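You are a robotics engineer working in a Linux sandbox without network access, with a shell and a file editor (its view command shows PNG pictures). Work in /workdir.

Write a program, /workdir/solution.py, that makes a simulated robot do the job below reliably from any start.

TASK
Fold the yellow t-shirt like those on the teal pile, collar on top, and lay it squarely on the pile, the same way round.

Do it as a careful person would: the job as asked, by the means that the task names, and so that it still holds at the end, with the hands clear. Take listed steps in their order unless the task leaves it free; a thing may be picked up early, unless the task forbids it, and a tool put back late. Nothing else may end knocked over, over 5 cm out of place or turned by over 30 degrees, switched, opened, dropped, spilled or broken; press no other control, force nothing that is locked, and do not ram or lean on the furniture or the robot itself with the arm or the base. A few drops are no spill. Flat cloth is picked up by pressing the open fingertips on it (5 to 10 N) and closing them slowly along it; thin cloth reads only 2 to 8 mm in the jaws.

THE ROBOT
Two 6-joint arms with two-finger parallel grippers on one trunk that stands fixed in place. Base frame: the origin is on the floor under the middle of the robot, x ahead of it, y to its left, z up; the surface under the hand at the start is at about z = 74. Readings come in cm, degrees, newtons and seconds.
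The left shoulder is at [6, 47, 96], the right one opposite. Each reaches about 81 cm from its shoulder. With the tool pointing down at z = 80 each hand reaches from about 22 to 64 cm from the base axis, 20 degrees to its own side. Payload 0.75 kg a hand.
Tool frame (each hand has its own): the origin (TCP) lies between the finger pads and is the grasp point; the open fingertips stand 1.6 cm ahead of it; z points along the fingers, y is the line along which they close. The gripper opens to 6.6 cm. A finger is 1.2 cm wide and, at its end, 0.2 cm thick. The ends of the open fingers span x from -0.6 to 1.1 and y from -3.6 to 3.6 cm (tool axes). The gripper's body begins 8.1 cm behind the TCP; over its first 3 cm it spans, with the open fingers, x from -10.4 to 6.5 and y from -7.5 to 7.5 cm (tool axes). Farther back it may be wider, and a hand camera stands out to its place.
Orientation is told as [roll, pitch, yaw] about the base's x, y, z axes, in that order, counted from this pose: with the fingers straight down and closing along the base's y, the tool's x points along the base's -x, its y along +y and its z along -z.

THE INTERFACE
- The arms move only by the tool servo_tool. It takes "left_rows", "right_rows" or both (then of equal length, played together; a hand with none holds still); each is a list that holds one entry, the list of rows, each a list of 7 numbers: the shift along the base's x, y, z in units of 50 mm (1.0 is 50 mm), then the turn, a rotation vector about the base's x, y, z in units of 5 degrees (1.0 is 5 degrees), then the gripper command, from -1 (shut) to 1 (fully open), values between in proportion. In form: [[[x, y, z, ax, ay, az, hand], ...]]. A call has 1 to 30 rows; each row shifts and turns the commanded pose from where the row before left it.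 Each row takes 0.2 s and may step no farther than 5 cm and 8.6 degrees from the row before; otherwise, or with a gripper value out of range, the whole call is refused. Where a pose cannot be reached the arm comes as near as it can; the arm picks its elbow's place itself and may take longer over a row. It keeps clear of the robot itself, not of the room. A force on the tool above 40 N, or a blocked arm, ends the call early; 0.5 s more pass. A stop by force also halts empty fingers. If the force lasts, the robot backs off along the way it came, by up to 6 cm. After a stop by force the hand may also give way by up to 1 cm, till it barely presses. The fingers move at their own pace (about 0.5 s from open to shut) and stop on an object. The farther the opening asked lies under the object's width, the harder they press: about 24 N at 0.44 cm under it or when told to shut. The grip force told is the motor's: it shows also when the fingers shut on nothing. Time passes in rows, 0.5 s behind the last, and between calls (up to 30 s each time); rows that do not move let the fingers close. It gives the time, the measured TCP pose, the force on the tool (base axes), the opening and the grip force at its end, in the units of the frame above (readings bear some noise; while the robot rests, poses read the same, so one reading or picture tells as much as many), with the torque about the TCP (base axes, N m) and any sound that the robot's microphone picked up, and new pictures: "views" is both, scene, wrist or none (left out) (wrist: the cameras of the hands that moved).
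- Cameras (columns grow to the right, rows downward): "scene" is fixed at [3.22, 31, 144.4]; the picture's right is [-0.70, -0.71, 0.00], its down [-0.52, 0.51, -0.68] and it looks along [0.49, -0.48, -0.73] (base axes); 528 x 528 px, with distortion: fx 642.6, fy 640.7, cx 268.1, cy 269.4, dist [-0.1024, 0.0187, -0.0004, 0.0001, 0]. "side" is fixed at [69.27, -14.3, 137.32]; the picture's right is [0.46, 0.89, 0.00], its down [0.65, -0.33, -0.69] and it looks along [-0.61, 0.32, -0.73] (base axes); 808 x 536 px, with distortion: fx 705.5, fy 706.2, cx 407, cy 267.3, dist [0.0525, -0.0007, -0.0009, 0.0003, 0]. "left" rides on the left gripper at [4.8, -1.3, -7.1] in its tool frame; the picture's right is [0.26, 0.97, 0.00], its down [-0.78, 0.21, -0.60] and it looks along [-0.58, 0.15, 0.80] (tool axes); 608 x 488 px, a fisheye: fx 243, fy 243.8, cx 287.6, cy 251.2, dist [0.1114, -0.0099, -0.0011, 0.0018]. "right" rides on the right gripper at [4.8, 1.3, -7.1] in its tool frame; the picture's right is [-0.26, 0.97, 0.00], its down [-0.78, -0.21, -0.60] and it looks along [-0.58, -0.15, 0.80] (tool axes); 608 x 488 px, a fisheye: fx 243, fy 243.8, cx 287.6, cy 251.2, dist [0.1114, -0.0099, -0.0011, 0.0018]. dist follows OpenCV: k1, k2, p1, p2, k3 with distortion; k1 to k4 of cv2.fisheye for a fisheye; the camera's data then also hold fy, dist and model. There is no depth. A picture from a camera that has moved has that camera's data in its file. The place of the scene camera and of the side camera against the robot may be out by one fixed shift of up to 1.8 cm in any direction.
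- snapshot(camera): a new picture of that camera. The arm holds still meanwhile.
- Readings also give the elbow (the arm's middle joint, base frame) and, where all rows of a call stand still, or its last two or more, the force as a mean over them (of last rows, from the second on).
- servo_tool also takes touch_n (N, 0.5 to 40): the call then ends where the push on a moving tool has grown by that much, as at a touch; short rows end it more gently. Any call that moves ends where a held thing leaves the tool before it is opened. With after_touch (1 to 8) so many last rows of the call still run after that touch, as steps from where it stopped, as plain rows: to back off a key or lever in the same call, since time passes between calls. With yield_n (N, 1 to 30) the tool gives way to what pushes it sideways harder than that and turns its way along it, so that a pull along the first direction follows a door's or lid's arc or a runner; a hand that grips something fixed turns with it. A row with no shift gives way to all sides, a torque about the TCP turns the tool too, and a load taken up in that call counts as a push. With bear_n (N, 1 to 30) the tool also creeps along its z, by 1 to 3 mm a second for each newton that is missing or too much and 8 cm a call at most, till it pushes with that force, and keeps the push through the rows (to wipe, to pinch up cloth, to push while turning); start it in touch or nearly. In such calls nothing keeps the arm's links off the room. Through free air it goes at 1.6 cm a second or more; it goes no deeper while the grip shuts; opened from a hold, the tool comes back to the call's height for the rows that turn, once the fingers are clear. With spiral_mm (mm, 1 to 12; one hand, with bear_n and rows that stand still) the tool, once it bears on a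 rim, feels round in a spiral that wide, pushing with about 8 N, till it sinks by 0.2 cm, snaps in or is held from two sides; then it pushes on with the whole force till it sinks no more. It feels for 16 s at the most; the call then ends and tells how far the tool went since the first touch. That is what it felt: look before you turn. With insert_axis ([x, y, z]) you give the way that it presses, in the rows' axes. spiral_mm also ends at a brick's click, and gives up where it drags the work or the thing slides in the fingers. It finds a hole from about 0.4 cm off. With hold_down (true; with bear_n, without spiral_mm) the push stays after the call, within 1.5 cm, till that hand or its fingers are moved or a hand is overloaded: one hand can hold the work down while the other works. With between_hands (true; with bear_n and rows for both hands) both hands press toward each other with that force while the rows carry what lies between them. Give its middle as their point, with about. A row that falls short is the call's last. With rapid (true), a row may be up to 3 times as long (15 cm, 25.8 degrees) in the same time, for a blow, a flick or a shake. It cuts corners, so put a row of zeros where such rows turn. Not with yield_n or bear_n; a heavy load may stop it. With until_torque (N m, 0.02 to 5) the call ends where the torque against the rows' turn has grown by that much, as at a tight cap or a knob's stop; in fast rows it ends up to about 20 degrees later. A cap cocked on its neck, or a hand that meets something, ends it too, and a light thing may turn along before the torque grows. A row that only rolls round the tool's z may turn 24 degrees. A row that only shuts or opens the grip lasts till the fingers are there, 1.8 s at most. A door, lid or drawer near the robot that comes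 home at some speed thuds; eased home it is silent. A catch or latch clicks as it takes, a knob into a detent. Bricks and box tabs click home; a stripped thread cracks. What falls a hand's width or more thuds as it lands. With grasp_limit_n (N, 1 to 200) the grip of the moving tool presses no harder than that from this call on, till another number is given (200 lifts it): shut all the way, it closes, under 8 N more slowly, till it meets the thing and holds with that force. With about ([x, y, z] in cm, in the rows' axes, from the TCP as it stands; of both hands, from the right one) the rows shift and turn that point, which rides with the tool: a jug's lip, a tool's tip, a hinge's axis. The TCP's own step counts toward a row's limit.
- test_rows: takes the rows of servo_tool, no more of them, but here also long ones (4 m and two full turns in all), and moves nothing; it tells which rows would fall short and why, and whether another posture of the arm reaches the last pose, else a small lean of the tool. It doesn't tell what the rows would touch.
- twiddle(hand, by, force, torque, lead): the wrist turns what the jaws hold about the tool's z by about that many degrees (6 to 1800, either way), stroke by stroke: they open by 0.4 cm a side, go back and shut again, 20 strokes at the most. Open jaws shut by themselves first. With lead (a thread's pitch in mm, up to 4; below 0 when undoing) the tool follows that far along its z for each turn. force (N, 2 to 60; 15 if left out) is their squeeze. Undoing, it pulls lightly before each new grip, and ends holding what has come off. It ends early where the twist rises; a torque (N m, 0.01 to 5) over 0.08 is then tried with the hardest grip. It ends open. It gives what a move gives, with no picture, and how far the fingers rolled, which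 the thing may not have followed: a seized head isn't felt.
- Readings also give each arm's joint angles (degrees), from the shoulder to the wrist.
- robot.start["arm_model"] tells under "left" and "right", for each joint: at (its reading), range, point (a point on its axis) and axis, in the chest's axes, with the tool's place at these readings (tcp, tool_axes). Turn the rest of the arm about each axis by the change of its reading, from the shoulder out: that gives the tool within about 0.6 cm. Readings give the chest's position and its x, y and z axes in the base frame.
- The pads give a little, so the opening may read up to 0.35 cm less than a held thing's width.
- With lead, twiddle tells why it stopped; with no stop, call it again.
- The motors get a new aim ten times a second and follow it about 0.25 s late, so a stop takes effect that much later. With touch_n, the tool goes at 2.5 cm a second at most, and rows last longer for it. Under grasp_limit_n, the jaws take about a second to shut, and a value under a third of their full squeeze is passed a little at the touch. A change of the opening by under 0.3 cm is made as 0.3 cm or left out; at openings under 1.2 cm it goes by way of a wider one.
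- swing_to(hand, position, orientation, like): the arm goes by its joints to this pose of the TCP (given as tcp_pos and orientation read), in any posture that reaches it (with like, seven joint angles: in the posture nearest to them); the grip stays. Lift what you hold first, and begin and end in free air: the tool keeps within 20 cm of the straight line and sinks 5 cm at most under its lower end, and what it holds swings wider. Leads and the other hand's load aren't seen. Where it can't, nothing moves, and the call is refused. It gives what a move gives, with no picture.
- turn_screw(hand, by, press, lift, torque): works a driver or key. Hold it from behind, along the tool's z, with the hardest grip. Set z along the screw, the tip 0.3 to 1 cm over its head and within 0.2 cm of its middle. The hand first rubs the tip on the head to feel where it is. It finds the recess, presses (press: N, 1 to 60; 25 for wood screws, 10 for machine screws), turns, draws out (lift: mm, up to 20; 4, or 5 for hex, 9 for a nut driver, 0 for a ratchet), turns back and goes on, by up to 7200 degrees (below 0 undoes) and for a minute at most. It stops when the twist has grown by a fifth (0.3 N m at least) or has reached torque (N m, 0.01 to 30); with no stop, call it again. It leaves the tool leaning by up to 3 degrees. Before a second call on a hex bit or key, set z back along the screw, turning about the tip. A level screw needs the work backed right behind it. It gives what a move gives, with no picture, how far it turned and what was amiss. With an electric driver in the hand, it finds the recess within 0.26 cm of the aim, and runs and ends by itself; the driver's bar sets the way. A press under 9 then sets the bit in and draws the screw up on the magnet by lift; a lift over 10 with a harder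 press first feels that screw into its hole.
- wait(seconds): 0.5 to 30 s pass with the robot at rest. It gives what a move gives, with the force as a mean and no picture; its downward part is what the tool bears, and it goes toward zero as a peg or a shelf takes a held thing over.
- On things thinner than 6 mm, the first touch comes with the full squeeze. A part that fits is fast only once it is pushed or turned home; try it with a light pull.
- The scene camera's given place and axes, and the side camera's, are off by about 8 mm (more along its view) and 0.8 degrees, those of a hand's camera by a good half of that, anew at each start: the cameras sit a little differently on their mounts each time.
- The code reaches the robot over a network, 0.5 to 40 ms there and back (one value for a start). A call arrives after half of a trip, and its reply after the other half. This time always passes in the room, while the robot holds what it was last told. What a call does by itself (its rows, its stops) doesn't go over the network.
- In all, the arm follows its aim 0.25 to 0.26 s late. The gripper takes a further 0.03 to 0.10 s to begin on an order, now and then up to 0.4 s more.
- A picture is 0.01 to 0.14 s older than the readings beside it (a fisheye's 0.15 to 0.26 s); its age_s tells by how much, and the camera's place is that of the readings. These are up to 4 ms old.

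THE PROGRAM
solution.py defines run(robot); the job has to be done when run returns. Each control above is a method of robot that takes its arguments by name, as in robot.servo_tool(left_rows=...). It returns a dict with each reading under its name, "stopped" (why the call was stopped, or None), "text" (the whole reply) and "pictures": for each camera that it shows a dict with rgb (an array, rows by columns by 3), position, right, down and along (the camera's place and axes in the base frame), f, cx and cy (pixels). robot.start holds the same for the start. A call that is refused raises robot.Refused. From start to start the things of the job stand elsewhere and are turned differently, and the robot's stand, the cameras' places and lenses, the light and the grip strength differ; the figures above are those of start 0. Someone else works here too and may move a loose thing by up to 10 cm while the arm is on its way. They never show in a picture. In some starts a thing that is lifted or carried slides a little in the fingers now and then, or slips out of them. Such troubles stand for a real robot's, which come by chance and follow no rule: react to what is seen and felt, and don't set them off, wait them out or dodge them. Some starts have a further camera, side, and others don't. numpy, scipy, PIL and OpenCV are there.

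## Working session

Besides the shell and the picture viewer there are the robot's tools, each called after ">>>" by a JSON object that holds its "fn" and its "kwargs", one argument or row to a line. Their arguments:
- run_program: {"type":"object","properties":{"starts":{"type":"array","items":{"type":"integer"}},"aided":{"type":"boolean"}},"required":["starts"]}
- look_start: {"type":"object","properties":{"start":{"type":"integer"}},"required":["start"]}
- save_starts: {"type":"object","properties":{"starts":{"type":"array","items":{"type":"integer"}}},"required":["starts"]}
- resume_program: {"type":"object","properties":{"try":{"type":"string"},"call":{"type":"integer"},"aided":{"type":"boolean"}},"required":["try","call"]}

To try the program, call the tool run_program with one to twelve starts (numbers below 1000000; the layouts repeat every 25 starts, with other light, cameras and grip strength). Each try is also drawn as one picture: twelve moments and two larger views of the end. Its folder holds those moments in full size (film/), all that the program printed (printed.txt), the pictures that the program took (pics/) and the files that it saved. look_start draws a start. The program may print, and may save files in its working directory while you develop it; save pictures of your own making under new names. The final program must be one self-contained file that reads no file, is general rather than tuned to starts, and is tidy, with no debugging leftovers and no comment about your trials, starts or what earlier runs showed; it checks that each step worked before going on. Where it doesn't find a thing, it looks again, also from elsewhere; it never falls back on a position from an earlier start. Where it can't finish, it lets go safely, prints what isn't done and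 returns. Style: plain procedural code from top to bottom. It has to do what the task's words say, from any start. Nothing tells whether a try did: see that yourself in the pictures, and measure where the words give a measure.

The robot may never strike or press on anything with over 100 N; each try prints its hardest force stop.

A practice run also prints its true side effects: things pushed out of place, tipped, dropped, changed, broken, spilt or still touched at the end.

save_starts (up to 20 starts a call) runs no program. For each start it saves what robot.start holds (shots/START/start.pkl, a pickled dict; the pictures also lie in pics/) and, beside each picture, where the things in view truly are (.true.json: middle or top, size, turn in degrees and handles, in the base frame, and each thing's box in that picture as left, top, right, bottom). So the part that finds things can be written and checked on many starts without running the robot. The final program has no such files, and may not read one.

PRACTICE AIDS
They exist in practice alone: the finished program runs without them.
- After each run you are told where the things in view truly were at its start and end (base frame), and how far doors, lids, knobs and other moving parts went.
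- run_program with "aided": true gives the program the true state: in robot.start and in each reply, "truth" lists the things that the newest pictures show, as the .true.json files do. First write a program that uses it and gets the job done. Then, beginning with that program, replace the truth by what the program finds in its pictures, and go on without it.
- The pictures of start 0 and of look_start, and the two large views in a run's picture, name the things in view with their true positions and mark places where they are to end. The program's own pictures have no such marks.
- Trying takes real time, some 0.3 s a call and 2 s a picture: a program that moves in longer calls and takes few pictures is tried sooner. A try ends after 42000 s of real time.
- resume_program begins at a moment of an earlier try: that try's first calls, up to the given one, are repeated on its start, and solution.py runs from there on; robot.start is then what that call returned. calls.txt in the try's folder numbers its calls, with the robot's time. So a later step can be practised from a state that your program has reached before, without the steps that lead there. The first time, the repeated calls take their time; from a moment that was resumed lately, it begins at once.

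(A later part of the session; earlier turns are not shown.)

>>> {"fn": "run_program", "kwargs": {
  "starts": [115,214,112,201,100,102,109,111,116,108,210,217],
  "aided": true
}}

```text
start 115: the program ran to its end; ended at 202 s after 142 calls; force stops 0; side effects: none; picture: runs/046_start115/film.png
truly, at the start (base frame, cm): yellow t-shirt middle [42.1, -0.4, 74.2], its own corners (two of the hem, then the upper outer ends) [[20.0, -18.4, 74.2], [18.0, 14.9, 74.2], [52.1, 25.5, 74.3], [55.1, -24.9, 74.3]], the middle of its top edge [62.4, 0.8, 74.2], 100% lying open; folded teal t-shirt middle [36.6, -46.7, 77.1], turned -110.0 degrees
truly, at the end (base frame, cm): yellow t-shirt middle [42.7, -2.4, 74.6], its own corners (two of the hem, then the upper outer ends) [[20.1, -15.7, 74.2], [22.0, 10.2, 74.8], [50.6, 22.2, 74.2], [54.7, -27.2, 74.2]], the middle of its top edge [62.4, -1.7, 74.2], 92% lying open
A0.00 C0.23 E0.23 B0.29 D0.28 A0.33 C0.34 E0.31 B0.33 D0.51

start 214: the program ran to its end; ended at 204 s after 145 calls; force stops 0; side effects: none; picture: runs/046_start214/film.png
truly, at the start (base frame, cm): yellow t-shirt middle [41.5, -1.2, 74.2], its own corners (two of the hem, then the upper outer ends) [[18.7, -18.4, 74.2], [18.0, 14.9, 74.2], [52.4, 24.3, 74.3], [53.6, -26.2, 74.3]], the middle of its top edge [61.8, -0.7, 74.2], 100% lying open; folded teal t-shirt middle [40.8, -47.0, 77.1], turned -73.0 degrees; folded teal t-shirt middle [42.1, -47.0, 75.0], turned -76.0 degrees
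truly, at the end (base frame, cm): yellow t-shirt middle [43.4, -4.0, 74.5], its own corners (two of the hem, then the upper outer ends) [[20.5, -18.0, 74.4], [23.0, 10.1, 74.7], [51.5, 20.8, 74.2], [55.4, -28.7, 74.3]], the middle of its top edge [63.1, -3.2, 74.2], 94% lying open
E0.18 C0.26 A0.26 D0.30 B0.30 E0.30 C0.33 A0.48 D0.33 B0.41

start 112: the program ran to its end; ended at 196 s after 131 calls; force stops 0; side effects: none; picture: runs/046_start112/film.png
truly, at the start (base frame, cm): yellow t-shirt middle [44.1, 8.5, 74.2], its own corners (two of the hem, then the upper outer ends) [[22.0, -9.4, 74.2], [20.0, 23.8, 74.2], [54.1, 34.4, 74.3], [57.0, -16.0, 74.3]], the middle of its top edge [64.4, 9.7, 74.2], 100% lying open; folded teal t-shirt middle [49.0, -35.8, 77.1], turned -105.0 degrees; folded teal t-shirt middle [49.7, -36.9, 75.0], turned -107.0 degrees
truly, at the end (base frame, cm): yellow t-shirt middle [41.3, 1.6, 74.5], its own corners (two of the hem, then the upper outer ends) [[19.4, -12.6, 74.3], [25.4, 15.3, 75.3], [47.6, 26.9, 74.2], [54.9, -22.6, 74.3]], the middle of its top edge [60.5, 3.6, 74.2], 92% lying open
C0.18 E0.34 B0.30 D0.30 A0.26 C0.32 E0.51 B0.34 D0.42 A0.35

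start 201: the program crashed; ended at 130 s after 107 calls; force stops 0; side effects: none; picture: runs/046_start201/film.png
truly, at the start (base frame, cm): yellow t-shirt middle [42.6, 10.3, 74.2], its own corners (two of the hem, then the upper outer ends) [[18.4, -4.8, 74.2], [20.6, 28.4, 74.2], [55.7, 34.7, 74.3], [52.4, -15.7, 74.3]], the middle of its top edge [62.8, 8.9, 74.2], 100% lying open; folded teal t-shirt middle [49.2, -30.9, 77.1], turned -86.0 degrees; folded teal t-shirt middle [50.6, -31.5, 75.0], turned -89.0 degrees
truly, at the end (base frame, cm): yellow t-shirt middle [47.0, 6.8, 74.2], its own corners (two of the hem, then the upper outer ends) [[24.4, -10.2, 74.2], [23.7, 23.1, 74.2], [58.4, 32.1, 74.3], [58.3, -18.2, 74.2]], the middle of its top edge [67.0, 6.8, 74.2], 100% lying open
Traceback (most recent call last):
  File "solution.py", line 1415, in run
    press_down(rig, {hand: place}, F)
    ~~~~~~~~~~^^^^^^^^^^^^^^^^^^^^^^^
  File "solution.py", line 612, in press_down
    move(rig, {hand: [place + np.r_[-creep[hand], rise, 0, 0, 0, 0] for rise in rises]
    ~~~~^^^^^^^^^^^^^^^^^^^^^^^^^^^^^^^^^^^^^^^^^^^^^^^^^^^^^^^^^^^^^^^^^^^^^^^^^^^^^^
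  File "solution.py", line 210, in move
    raise RuntimeError('an arm was stopped on its way')
RuntimeError: an arm was stopped on its way

start 100: the program ran to its end; ended at 178 s after 133 calls; force stops 0; side effects: none; picture: runs/046_start100/film.png
truly, at the start (base frame, cm): yellow t-shirt middle [42.2, 4.2, 74.2], its own corners (two of the hem, then the upper outer ends) [[19.1, -12.6, 74.2], [19.0, 20.7, 74.2], [53.6, 29.5, 74.3], [53.8, -21.0, 74.3]], the middle of its top edge [62.5, 4.3, 74.2], 100% lying open; folded teal t-shirt middle [37.1, -42.4, 77.1], turned -88.0 degrees; folded teal t-shirt middle [38.2, -43.1, 75.0], turned -90.0 degrees
truly, at the end (base frame, cm): yellow t-shirt middle [40.5, -2.6, 74.6], its own corners (two of the hem, then the upper outer ends) [[18.7, -15.7, 74.2], [20.5, 10.3, 74.4], [46.1, 22.2, 74.2], [53.7, -26.9, 74.2]], the middle of its top edge [59.6, -0.8, 74.2], 89% lying open
A0.14 C0.30 E0.28 B0.26 D0.28 A0.30 C0.34 E0.34 B0.32 D0.36

start 102: the program crashed; ended at 20 s after 25 calls; force stops 0; side effects: none; picture: runs/046_start102/film.png
truly, at the start (base frame, cm): yellow t-shirt middle [42.3, 5.0, 74.2], its own corners (two of the hem, then the upper outer ends) [[18.1, -10.2, 74.2], [20.3, 23.1, 74.2], [55.4, 29.4, 74.3], [52.1, -21.0, 74.3]], the middle of its top edge [62.5, 3.7, 74.2], 100% lying open; folded teal t-shirt middle [39.9, -40.4, 77.1], turned -109.0 degrees; folded teal t-shirt middle [40.5, -41.3, 75.0], turned -111.0 degrees
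truly, at the end (base frame, cm): yellow t-shirt middle [42.3, 5.0, 74.2], its own corners (two of the hem, then the upper outer ends) [[18.1, -10.2, 74.2], [20.3, 23.1, 74.2], [55.4, 29.4, 74.3], [52.1, -21.0, 74.3]], the middle of its top edge [62.5, 3.7, 74.2], 100% lying open; folded teal t-shirt middle [39.9, -40.4, 77.1], turned -109.0 degrees; folded teal t-shirt middle [40.5, -41.3, 75.0], turned -111.0 degrees
Traceback (most recent call last):
  File "solution.py", line 1405, in run
    relocate(rig, shirt); bring_in_reach(rig, shirt, 1, pile); rest(rig); out = []
                          ~~~~~~~~~~~~~~^^^^^^^^^^^^^^^^^^^^^
  File "solution.py", line 787, in bring_in_reach
    frame, goal = shirt['frame'], working_frame(shirt, side, pile)
                                  ~~~~~~~~~~~~~^^^^^^^^^^^^^^^^^^^
  File "solution.py", line 779, in working_frame
    while beyond(rectangle(pile['size']), to_frame(pile['frame'], to_table(goal, outline))).min() < 1.5:
                                          ~~~~~~~~^^^^^^^^^^^^^^^^^^^^^^^^^^^^^^^^^^^^^^^^
  File "solution.py", line 334, in to_frame
    return (points - frame[:2]) @ np.array([direction(frame[2]), direction(frame[2] + 90)]).T
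                     ~~~~~^^^^
TypeError: 'NoneType' object is not subscriptable

start 109: the program ran to its end; ended at 182 s after 130 calls; force stops 0; side effects: none; picture: runs/046_start109/film.png
truly, at the start (base frame, cm): yellow t-shirt middle [43.0, 3.5, 74.2], its own corners (two of the hem, then the upper outer ends) [[18.3, -10.8, 74.2], [21.6, 22.4, 74.2], [56.9, 27.5, 74.3], [52.0, -22.7, 74.3]], the middle of its top edge [63.2, 1.6, 74.2], 100% lying open; folded teal t-shirt middle [46.7, -40.4, 77.1], turned -61.0 degrees; folded teal t-shirt middle [47.9, -40.9, 75.0], turned -63.0 degrees
truly, at the end (base frame, cm): yellow t-shirt middle [42.9, -1.5, 74.4], its own corners (two of the hem, then the upper outer ends) [[19.5, -15.5, 74.2], [23.6, 13.3, 76.2], [52.6, 22.9, 74.2], [53.7, -26.7, 74.2]], the middle of its top edge [63.1, -1.6, 74.2], 96% lying open
E0.24 B0.30 D0.32 A0.35 C0.29 E0.38 B0.34 D0.37 A0.46 C0.35

start 111: the program ran to its end; ended at 195 s after 130 calls; force stops 0; side effects: none; picture: runs/046_start111/film.png
truly, at the start (base frame, cm): yellow t-shirt middle [43.4, 6.7, 74.2], its own corners (two of the hem, then the upper outer ends) [[20.9, -10.7, 74.2], [19.7, 22.5, 74.2], [54.0, 32.3, 74.3], [55.8, -18.1, 74.3]], the middle of its top edge [63.7, 7.4, 74.2], 100% lying open; folded teal t-shirt middle [39.9, -30.0, 77.1], turned -100.0 degrees; folded teal t-shirt middle [40.7, -31.4, 75.0], turned -102.0 degrees
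truly, at the end (base frame, cm): yellow t-shirt middle [39.7, 1.6, 74.5], its own corners (two of the hem, then the upper outer ends) [[17.8, -12.4, 74.3], [24.3, 16.5, 74.2], [45.3, 26.5, 74.2], [53.2, -21.9, 74.2]], the middle of its top edge [59.0, 4.0, 74.2], 89% lying open
B0.21 D0.40 A0.34 C0.55 E0.30 B0.34 D0.32 A0.36 C0.34 E0.17

start 116: the program ran to its end; ended at 184 s after 129 calls; force stops 0; side effects: none; picture: runs/046_start116/film.png
truly, at the start (base frame, cm): yellow t-shirt middle [45.9, 5.4, 74.2], its own corners (two of the hem, then the upper outer ends) [[22.6, -11.1, 74.2], [22.9, 22.2, 74.2], [57.6, 30.5, 74.3], [57.2, -19.9, 74.3]], the middle of its top edge [66.2, 5.3, 74.2], 100% lying open; folded teal t-shirt middle [41.7, -33.2, 77.1], turned -110.0 degrees; folded teal t-shirt middle [42.3, -34.0, 75.0], turned -112.0 degrees
truly, at the end (base frame, cm): yellow t-shirt middle [41.2, 0.2, 74.6], its own corners (two of the hem, then the upper outer ends) [[18.3, -12.8, 74.2], [20.8, 14.1, 74.2], [49.3, 24.6, 74.2], [52.8, -24.7, 74.3]], the middle of its top edge [60.8, 0.6, 74.2], 92% lying open
B0.00 D0.24 A0.30 C0.34 E0.30 B0.35 D0.34 A0.35 C0.32 E0.32

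start 108: the program ran to its end; ended at 184 s after 132 calls; force stops 0; side effects: none; picture: runs/046_start108/film.png
truly, at the start (base frame, cm): yellow t-shirt middle [42.7, 8.5, 74.2], its own corners (two of the hem, then the upper outer ends) [[21.0, -10.1, 74.2], [18.2, 23.1, 74.2], [52.0, 34.6, 74.3], [56.2, -15.7, 74.3]], the middle of its top edge [62.9, 10.1, 74.2], 100% lying open; folded teal t-shirt middle [43.1, -33.2, 77.1], turned -97.0 degrees; folded teal t-shirt middle [43.9, -34.7, 75.0], turned -100.0 degrees
truly, at the end (base frame, cm): yellow t-shirt middle [42.5, -0.2, 74.6], its own corners (two of the hem, then the upper outer ends) [[20.7, -14.3, 74.2], [22.1, 12.9, 74.2], [48.5, 24.9, 74.2], [56.0, -24.5, 74.3]], the middle of its top edge [61.7, 1.7, 74.2], 92% lying open
D0.18 A0.27 C0.30 E0.30 B0.24 D0.24 A0.24 C0.33 E0.33 B0.30

start 210: the program ran to its end; ended at 199 s after 142 calls; force stops 0; side effects: none; picture: runs/046_start210/film.png
truly, at the start (base frame, cm): yellow t-shirt middle [42.5, -1.2, 74.2], its own corners (two of the hem, then the upper outer ends) [[19.5, -18.0, 74.2], [19.2, 15.3, 74.2], [53.8, 24.1, 74.3], [54.2, -26.3, 74.3]], the middle of its top edge [62.8, -1.1, 74.2], 100% lying open; folded teal t-shirt middle [29.7, -39.9, 77.1], turned -88.0 degrees; folded teal t-shirt middle [30.9, -40.6, 75.0], turned -90.0 degrees
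truly, at the end (base frame, cm): yellow t-shirt middle [43.1, -3.1, 74.5], its own corners (two of the hem, then the upper outer ends) [[20.9, -17.3, 74.2], [23.0, 10.8, 74.5], [49.8, 21.8, 74.2], [56.0, -27.5, 74.3]], the middle of its top edge [62.6, -1.6, 74.2], 92% lying open
A0.00 D0.26 B0.27 E0.27 C0.31 A0.27 D0.27 B0.26 E0.31 C0.31

start 217: the program ran to its end; ended at 194 s after 142 calls; force stops 0; side effects: none; picture: runs/046_start217/film.png
truly, at the start (base frame, cm): yellow t-shirt middle [42.1, -3.5, 74.2], its own corners (two of the hem, then the upper outer ends) [[19.9, -21.3, 74.2], [18.1, 11.9, 74.2], [52.2, 22.3, 74.3], [54.7, -28.0, 74.2]], the middle of its top edge [62.4, -2.4, 74.2], 100% lying open; folded teal t-shirt middle [44.9, -43.3, 77.1], turned -116.0 degrees; folded teal t-shirt middle [45.4, -44.0, 75.0], turned -118.0 degrees
truly, at the end (base frame, cm): yellow t-shirt middle [42.2, -3.7, 74.5], its own corners (two of the hem, then the upper outer ends) [[18.8, -16.5, 74.2], [20.4, 8.1, 75.2], [50.6, 20.1, 74.2], [52.8, -28.7, 74.2]], the middle of its top edge [62.2, -3.8, 74.2], 91% lying open
C0.00 A0.29 D0.29 B0.25 E0.25 C0.31 A0.29 D0.31 B0.34 E0.31
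```

```bash
cd /workdir; for s in 115 214 112 201 100 109 111 116 108 210 217; do echo "$s $(grep TRIAL runs/046_start$s/log.txt | head -2 | cut -c7- | tr -s ' ' | tr '\n' '|') $(grep '^  edge' runs/046_start$s/log.txt | head -6 | cut -d' ' -f6 | tr '\n' ' ')"; done; tail -4 runs/046_start201/log.txt | cut -c1-250; python3 - <<'E'
import cv2,glob,numpy as np,json
rows=[]
for s in (115,116,210,217):
    F=[f for f in sorted(glob.glob(f'/workdir/runs/046_start{s}/pics/*_right.png'))][-10:]
    rows.append(np.hstack([cv2.resize(cv2.imread(f)[150:300,205:355],None,fx=2.6,fy=2.6,interpolation=cv2.INTER_CUBIC) for f in F[:2]]))
cv2.imwrite('/tmp/m.png',np.vstack([np.hstack(rows[:2]),np.hstack(rows[2:])]))
E
```

```text
115 A 0.0 [ 25.86 10. 74.2 -45. -25. 0. 3.54] [-0.16 0.75]|C 0.23 [ 27.56 9.97 74.2 -45. -25. 0. 3.54] [-0.1 0.78]| -0.4 0.2 -0.1 -0.1 -1.7 -0.1 
214 E 0.18 [ 25.76 9.98 74.2 -45. -25. -2.5 3.52] [-0.16 0.8 ]|C 0.26 [ 26.52 8.31 74.2 -45. -25. 0. 3.52] [-0.14 0.75]| -0.3 0.3 0.0 0.0 -0.4 -1.7 
112 C 0.18 [ 27.25 14.81 74.2 -65. -31. 0. 5.8 ] [0.52 0.64]|E 0.34 [ 26.96 14.51 74.2 -65. -33. -2.5 5.8 ] [0.1 0.66]| -0.2 -0.5 0.0 0.0 0.6 -0.4 
201 B 0.0 [ 27.14 23.01 74.2 -65. -47. 0. 5.76] [-0.92 0.46]| 0.4 -0.1 0.0 0.0 0.1 0.0 
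100 A 0.14 [ 24.29 9.67 74.2 -45. -25. 0. 3.55] [-0.23 0.69]|C 0.3 [ 25.83 8.63 74.2 -45. -25. 0. 3.55] [-0.14 0.73]| 0.2 0.1 0.0 0.0 -1.9 -1.0 
109 E 0.24 [ 24.99 11.97 74.2 -51. -28. -2.5 3.79] [-0.21 0.42]|B 0.3 [ 25.11 10.87 74.2 -45. -25. 0. 3.38] [-0.59 0.72]| 0.2 0.1 0.1 0.0 -0.5 -1.0 
111 B 0.21 [ 26.46 15.96 74.2 -65. -35. 0. 5.71] [0.23 0.61]|D 0.4 [ 26.87 15.27 74.2 -65. -32.5 0. 5.71] [0.44 0.82]| 0.4 -0.2 0.0 0.0 -0.3 -0.6 
116 B 0.0 [ 25.59 11.87 74.2 -47. -28. 0. 3.56] [0.11 0.82]|D 0.24 [ 26.9 12.29 74.2 -53. -28. 0. 4.04] [0.05 0.69]| -0.1 -0.7 0.0 0.0 -0.9 0.5 
108 D 0.18 [ 25.09 12.46 74.2 -49. -27.5 0. 3.91] [-0.23 0.82]|A 0.27 [ 25.29 12.27 74.2 -47. -29.5 0. 3.74] [-0.09 0.49]| 0.0 -0.1 0.1 0.0 -0.2 -0.2 
210 A 0.0 [ 25.3 9.37 74.2 -45. -25. 0. 3.57] [-0.13 0.69]|D 0.26 [ 26.4 9.42 74.2 -45. -25. 0. 3.57] [-0.14 0.85]| -0.1 0.2 0.0 0.0 -1.1 0.0 
217 C 0.0 [ 26.8 8.5 74.2 -45. -25. 0. 3.49] [-0.06 0.7 ]|A 0.29 [ 27.09 9.01 74.2 -45. -25. 0. 3.49] [-0.34 0.92]| -1.4 0.4 0.1 0.0 -0.3 0.5 
  edge r -180 0.0
  edge r 90 0.0
   TEXT 107 4 stopped in row 4 (right hand): the arm was blocked (hand on the other arm); the commanded pose is now the measured one stops so far: 1 / stopped in row 4 (right hand): the arm was blocked (hand on the other arm); the commanded pose is n
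#107 t=129.8 real=358 r [ 28.5  23.8  93.2 -65.  -47.   -2.5   5.8] d=[0. 0. 0.] F=[-0.6, -1.2, -0.2] o=5.77 g=0.0 
```

View /tmp/m.png

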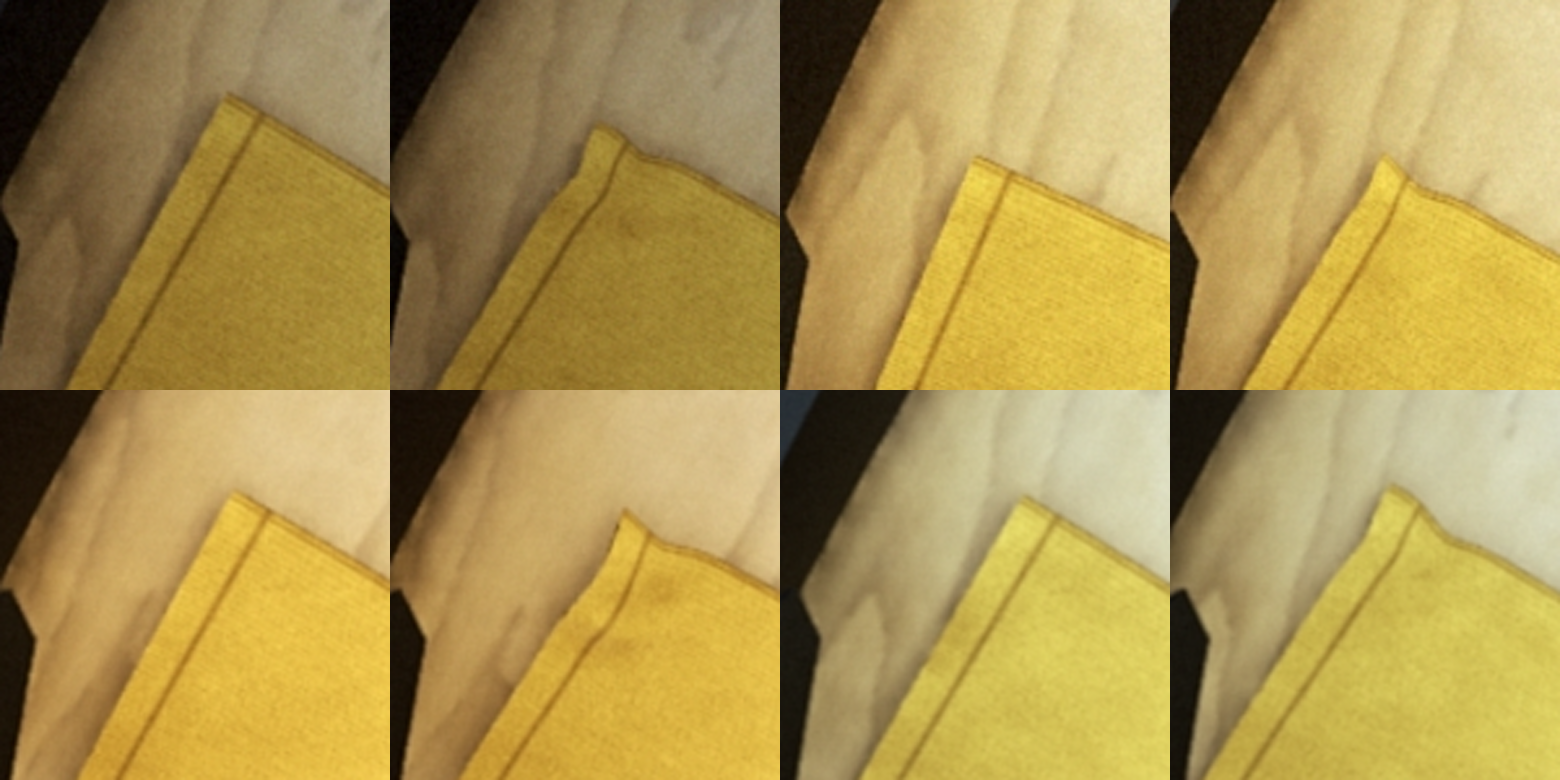

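```bash
cd /workdir && wc -l src/*.py && cat dev/build.sh
```

```text
  218 src/a_arm.py
  282 src/b_see.py
  433 src/c_fold.py
  336 src/d_pile.py
 1269 total
#!/bin/sh
# build.sh overlay.py : dev build;  build.sh : final build
cd /workdir; cat src/[a-z]_*.py > solution.py
[ -n "$1" ] && cat dev/hooks.py "$1" >> solution.py
python3 -c "import ast;ast.parse(open('/workdir/solution.py').read())" && wc -l solution.py
```

```bash
cd /workdir && cat src/a_arm.py
```

```text
"""Fold the yellow t-shirt like those on the teal pile and lay it on the pile.

Lengths are in cm and angles in degrees. A hand's place is seven numbers: the fingertips' x, y, z,
the heading, the lean of the fingers towards it, their tilt along the closing line, and the opening.
"""
import re

import cv2
import numpy as np
from scipy.optimize import least_squares
from scipy.spatial.transform import Rotation

HANDS = ('left', 'right')
SIDE = {'left': 1, 'right': -1}
TABLE = 74.0
FULL_OPENING = 6.6
TIP = 1.6                      # fingertips ahead of the TCP
WRIST = 21.6                   # wrist centre behind the fingertips
WRIST_REACH = 58.0             # of the wrist centre from the shoulder
ARM_LENGTH = 60.6
LOWEST_UPPER_ARM = 12.5
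MOST_LEAN = 47
DOWN = np.diag([-1.0, 1.0, -1.0])
JOINTS = [0, 1, 3, 4, 5, 6]    # the readings that belong to a joint
DROOP = np.array([0.0, 0.45, 0.35, 0.0, 0.0, 0.0])       # a joint settles this far past its command
FRICTION = np.array([0.12, 1.0, 0.55, 0.2, 0.3, 0.0])    # and trails it by this much
# Spread of an arm's flaws: camera turn (3) and shift (3), joint offsets (6), sag of three joints.
FLAW_SPREAD = np.array([0.5] * 3 + [0.6] * 3 + [1.5] * 3 + [3.0] * 3 + [1.0] * 3)


# ---------------------------------------------------------------- the arms

def turn(vector):
    return Rotation.from_rotvec(vector, degrees=True).as_matrix()


def turn_between(old, new):
    return Rotation.from_matrix(new @ old.T).as_rotvec(degrees=True)


def direction(angle):
    return np.array([np.cos(np.radians(angle)), np.sin(np.radians(angle))])


def bearing(vector):
    return np.degrees(np.arctan2(vector[1], vector[0]))


def read_pose(reading, hand):
    axes = Rotation.from_euler('xyz', reading[hand + '_orientation'], degrees=True).as_matrix() @ DOWN
    return np.array(reading[hand + '_tcp_pos']), axes


def read_joints(reading, hand):
    return np.array(reading[hand + '_joint angles'])[JOINTS]


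def make_arm(start, hand):
    model = start['arm_model'][hand]
    chest = np.array(start['chest position'])
    axes = np.array(model['axis'])[JOINTS]
    tcp, tool = read_pose(start, hand)
    return {'at': np.array(model['at'])[JOINTS], 'range': np.array(model['range'])[JOINTS],
            'points': np.array(model['point'])[JOINTS] + chest,
            'axes': axes / np.linalg.norm(axes, axis=1)[:, None], 'tcp': tcp, 'tool': tool,
            'flaws': np.zeros(len(FLAW_SPREAD)), 'trail': np.zeros(6), 'yellow limits': [],
            'place': np.r_[tcp + TIP * tool[:, 2], 0, 0, 0, FULL_OPENING]}


def chain(arm, joints):
    """The TCP, the tool's axes, and for each joint its axis and the TCP's motion per radian."""
    rotation, shift, axes, points = np.eye(3), np.zeros(3), [], []
    for axis, point, step in zip(arm['axes'], arm['points'], turn(arm['axes'] * (joints - arm['at'])[:, None])):
        axes.append(rotation @ axis)
        points.append(rotation @ point + shift)
        shift = shift + rotation @ (point - step @ point)
        rotation = rotation @ step
    tcp = rotation @ arm['tcp'] + shift
    return tcp, rotation @ arm['tool'], np.array(axes), np.cross(axes, tcp - np.array(points))


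def joint_error(flaws, motion):
    """How far the joints truly stand from their readings."""
    error = flaws[6:12].copy()
    error[[1, 2, 4]] -= flaws[12:15] * motion[[1, 2, 4], 2] / [50, 30, 20]
    return error


def tool_axes(place):
    return Rotation.from_euler('ZYX', [place[3], -place[4], place[5]], degrees=True).as_matrix() @ DOWN


def within_reach(arm, tip, tool):
    """Whether the arm gets its fingertips there with the elbow bent and the shoulder short of its stop."""
    wrist = tip - WRIST * tool[:, 2] - arm['points'][1]
    span = np.linalg.norm(wrist)
    if span > WRIST_REACH:
        return False
    upper_arm = np.degrees(np.arcsin(wrist[2] / span) + np.arccos(span / ARM_LENGTH))
    return upper_arm + arm['flaws'][7] + 1.4 * arm['flaws'][12] > LOWEST_UPPER_ARM


def lean_to_reach(rig, hand, place):
    """The place, leaning along its heading as much as the arm needs to get there."""
    arm, place = rig[hand], np.array(place, float)
    away = np.sign(direction(place[3]) @ (place[:2] - arm['points'][1, :2]))
    while not within_reach(arm, place[:3], tool_axes(place)) and away * place[4] < MOST_LEAN:
        place[4] += 0.5 * away
    return place


def pose_at(arm, place):
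    """The TCP and the tool's axes at a place, leaning away from the shoulder if the arm needs it."""
    tool = tool_axes(place)
    step = turn(np.r_[0.5 * direction(bearing(place[:2] - arm['points'][1, :2]) - 90), 0])
    while not within_reach(arm, place[:3], tool) and tool[2, 2] < -0.6:
        tool = step @ tool
    return place[:3] - TIP * tool[:, 2], tool


def joints_for(arm, place, joints):
    """The joint readings, near the given ones, at which the hand truly is at this place."""
    goal, goal_tool = pose_at(arm, place)
    for _ in range(40):
        tcp, tool, axes, motion = chain(arm, joints)
        miss = np.r_[goal - tcp, 20 * np.radians(turn_between(tool, goal_tool))]
        if np.abs(miss).max() < 0.005:
            break
        slope = np.r_[motion.T, 20 * axes.T]
        step = np.degrees(np.linalg.solve(slope.T @ slope + 0.5 * np.eye(6), slope.T @ miss))
        joints = np.clip(joints + step * min(1, 10 / np.abs(step).max()), *(arm['range'] + [3, -3]).T)
    return joints - joint_error(arm['flaws'], motion)


def fingertips(rig, hand):
    """Where the fingertips truly are."""
    arm, joints = rig[hand], read_joints(rig['now'], hand)
    tcp, tool = chain(arm, joints + joint_error(arm['flaws'], chain(arm, joints)[3]))[:2]
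    return tcp + TIP * tool[:, 2]


def grip_command(opening):
    return float(np.clip(2 * opening / FULL_OPENING - 1, -1, 1))


def rows_along(rig, hand, places):
    """Rows that lead the hand from where it is through the places, allowing for droop and friction."""
    arm = rig[hand]
    joints = read_joints(rig['now'], hand)
    tcp, tool = chain(arm, joints - DROOP + FRICTION * arm['trail'])[:2]
    rows = []
    for place in places:
        ahead = joints_for(arm, place, joints)
        arm['trail'] = np.clip(arm['trail'] + (ahead - joints) / 0.3, -1, 1)
        next_tcp, next_tool = chain(arm, ahead - DROOP + FRICTION * arm['trail'])[:2]
        rows.append([*(next_tcp - tcp) / 5, *turn_between(tool, next_tool) / 5, grip_command(place[6])])
        joints, tcp, tool = ahead, next_tcp, next_tool
    return np.array(rows)


def play(rig, rows, **options):
    """Play each hand's rows in one call. Gives the number of rows that ran."""
    rig['now'] = rig['robot'].servo_tool(**{hand + '_rows': [r.tolist()] for hand, r in rows.items()}, **options)
    last = re.search(r'(?:out of reach[^\n]*?|stopped in )row (\d+)', rig['now']['text'])
    return int(last.group(1)) if last else len(next(iter(rows.values())))


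def hindered(reply):
    """Whether a call was stopped, or kept a hand well short of its aim."""
    short = max(map(float, re.findall(r'short by ([\d.]+) cm', reply['text'])), default=0)
    return bool(reply['stopped']) or 'the other arm' in reply['text'] or short > 2


def follow(rig, paths, pace, **options):
    """Lead each hand through its list of places, by at most pace cm a row. Gives how many of them were reached."""
    paths = {hand: np.array([rig[hand]['place'], *path], float) for hand, path in paths.items()}
    legs = np.array([np.diff(path, axis=0) for path in paths.values()])
    sizes = np.maximum(np.linalg.norm(legs[..., :3], axis=2) / pace, np.linalg.norm(legs[..., 3:6], axis=2) / 7.5)
    counts = np.maximum(np.ceil(sizes.max(axis=0)), 1).astype(int)
    places = {hand: np.concatenate([np.linspace(a, b, n + 1)[1:] for a, b, n in zip(path, path[1:], counts)])
              for hand, path in paths.items()}
    done = 0
    while done < counts.sum():
        rows = {hand: rows_along(rig, hand, way[done:done + 30]) for hand, way in places.items()}
        sizes = [np.maximum(np.linalg.norm(r[:, :3], axis=1) / 0.98, np.linalg.norm(r[:, 3:6], axis=1) / 1.7)
                 for r in rows.values()]
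        parts = np.clip(np.ceil(np.max(sizes, axis=0)), 1, 30).astype(int)
        ends = np.cumsum(parts)
        count = ends[ends <= 30][-1]
        rows = {hand: np.repeat(np.c_[r[:, :6] / parts[:, None], r[:, 6]], parts, axis=0)[:count]
                for hand, r in rows.items()}
        done += 1 + np.searchsorted(ends, play(rig, rows, **options))
        for hand, way in places.items():
            rig[hand]['place'] = way[done - 1]
        if hindered(rig['now']):
            settle(rig, places)
            return np.searchsorted(np.cumsum(counts), done)
    return len(counts)


def settle(rig, hands):
    """Take where the fingertips have got to as the place that the hands go on from."""
    for hand in hands:
        rig[hand]['place'] = np.r_[fingertips(rig, hand), rig[hand]['place'][3:]]


def move(rig, paths, pace=4.0, **options):
    """Follow the paths to their end."""
    if follow(rig, paths, pace, **options) < len(next(iter(paths.values()))):
        raise RuntimeError('an arm was stopped on its way')


def changed(place, **changes):
    """A copy of a place with some of its numbers set anew."""
    place = np.array(place, float)
    for name, value in changes.items():
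        place[('x', 'y', 'z', 'heading', 'lean', 'tilt', 'opening').index(name)] = value
    return place
```

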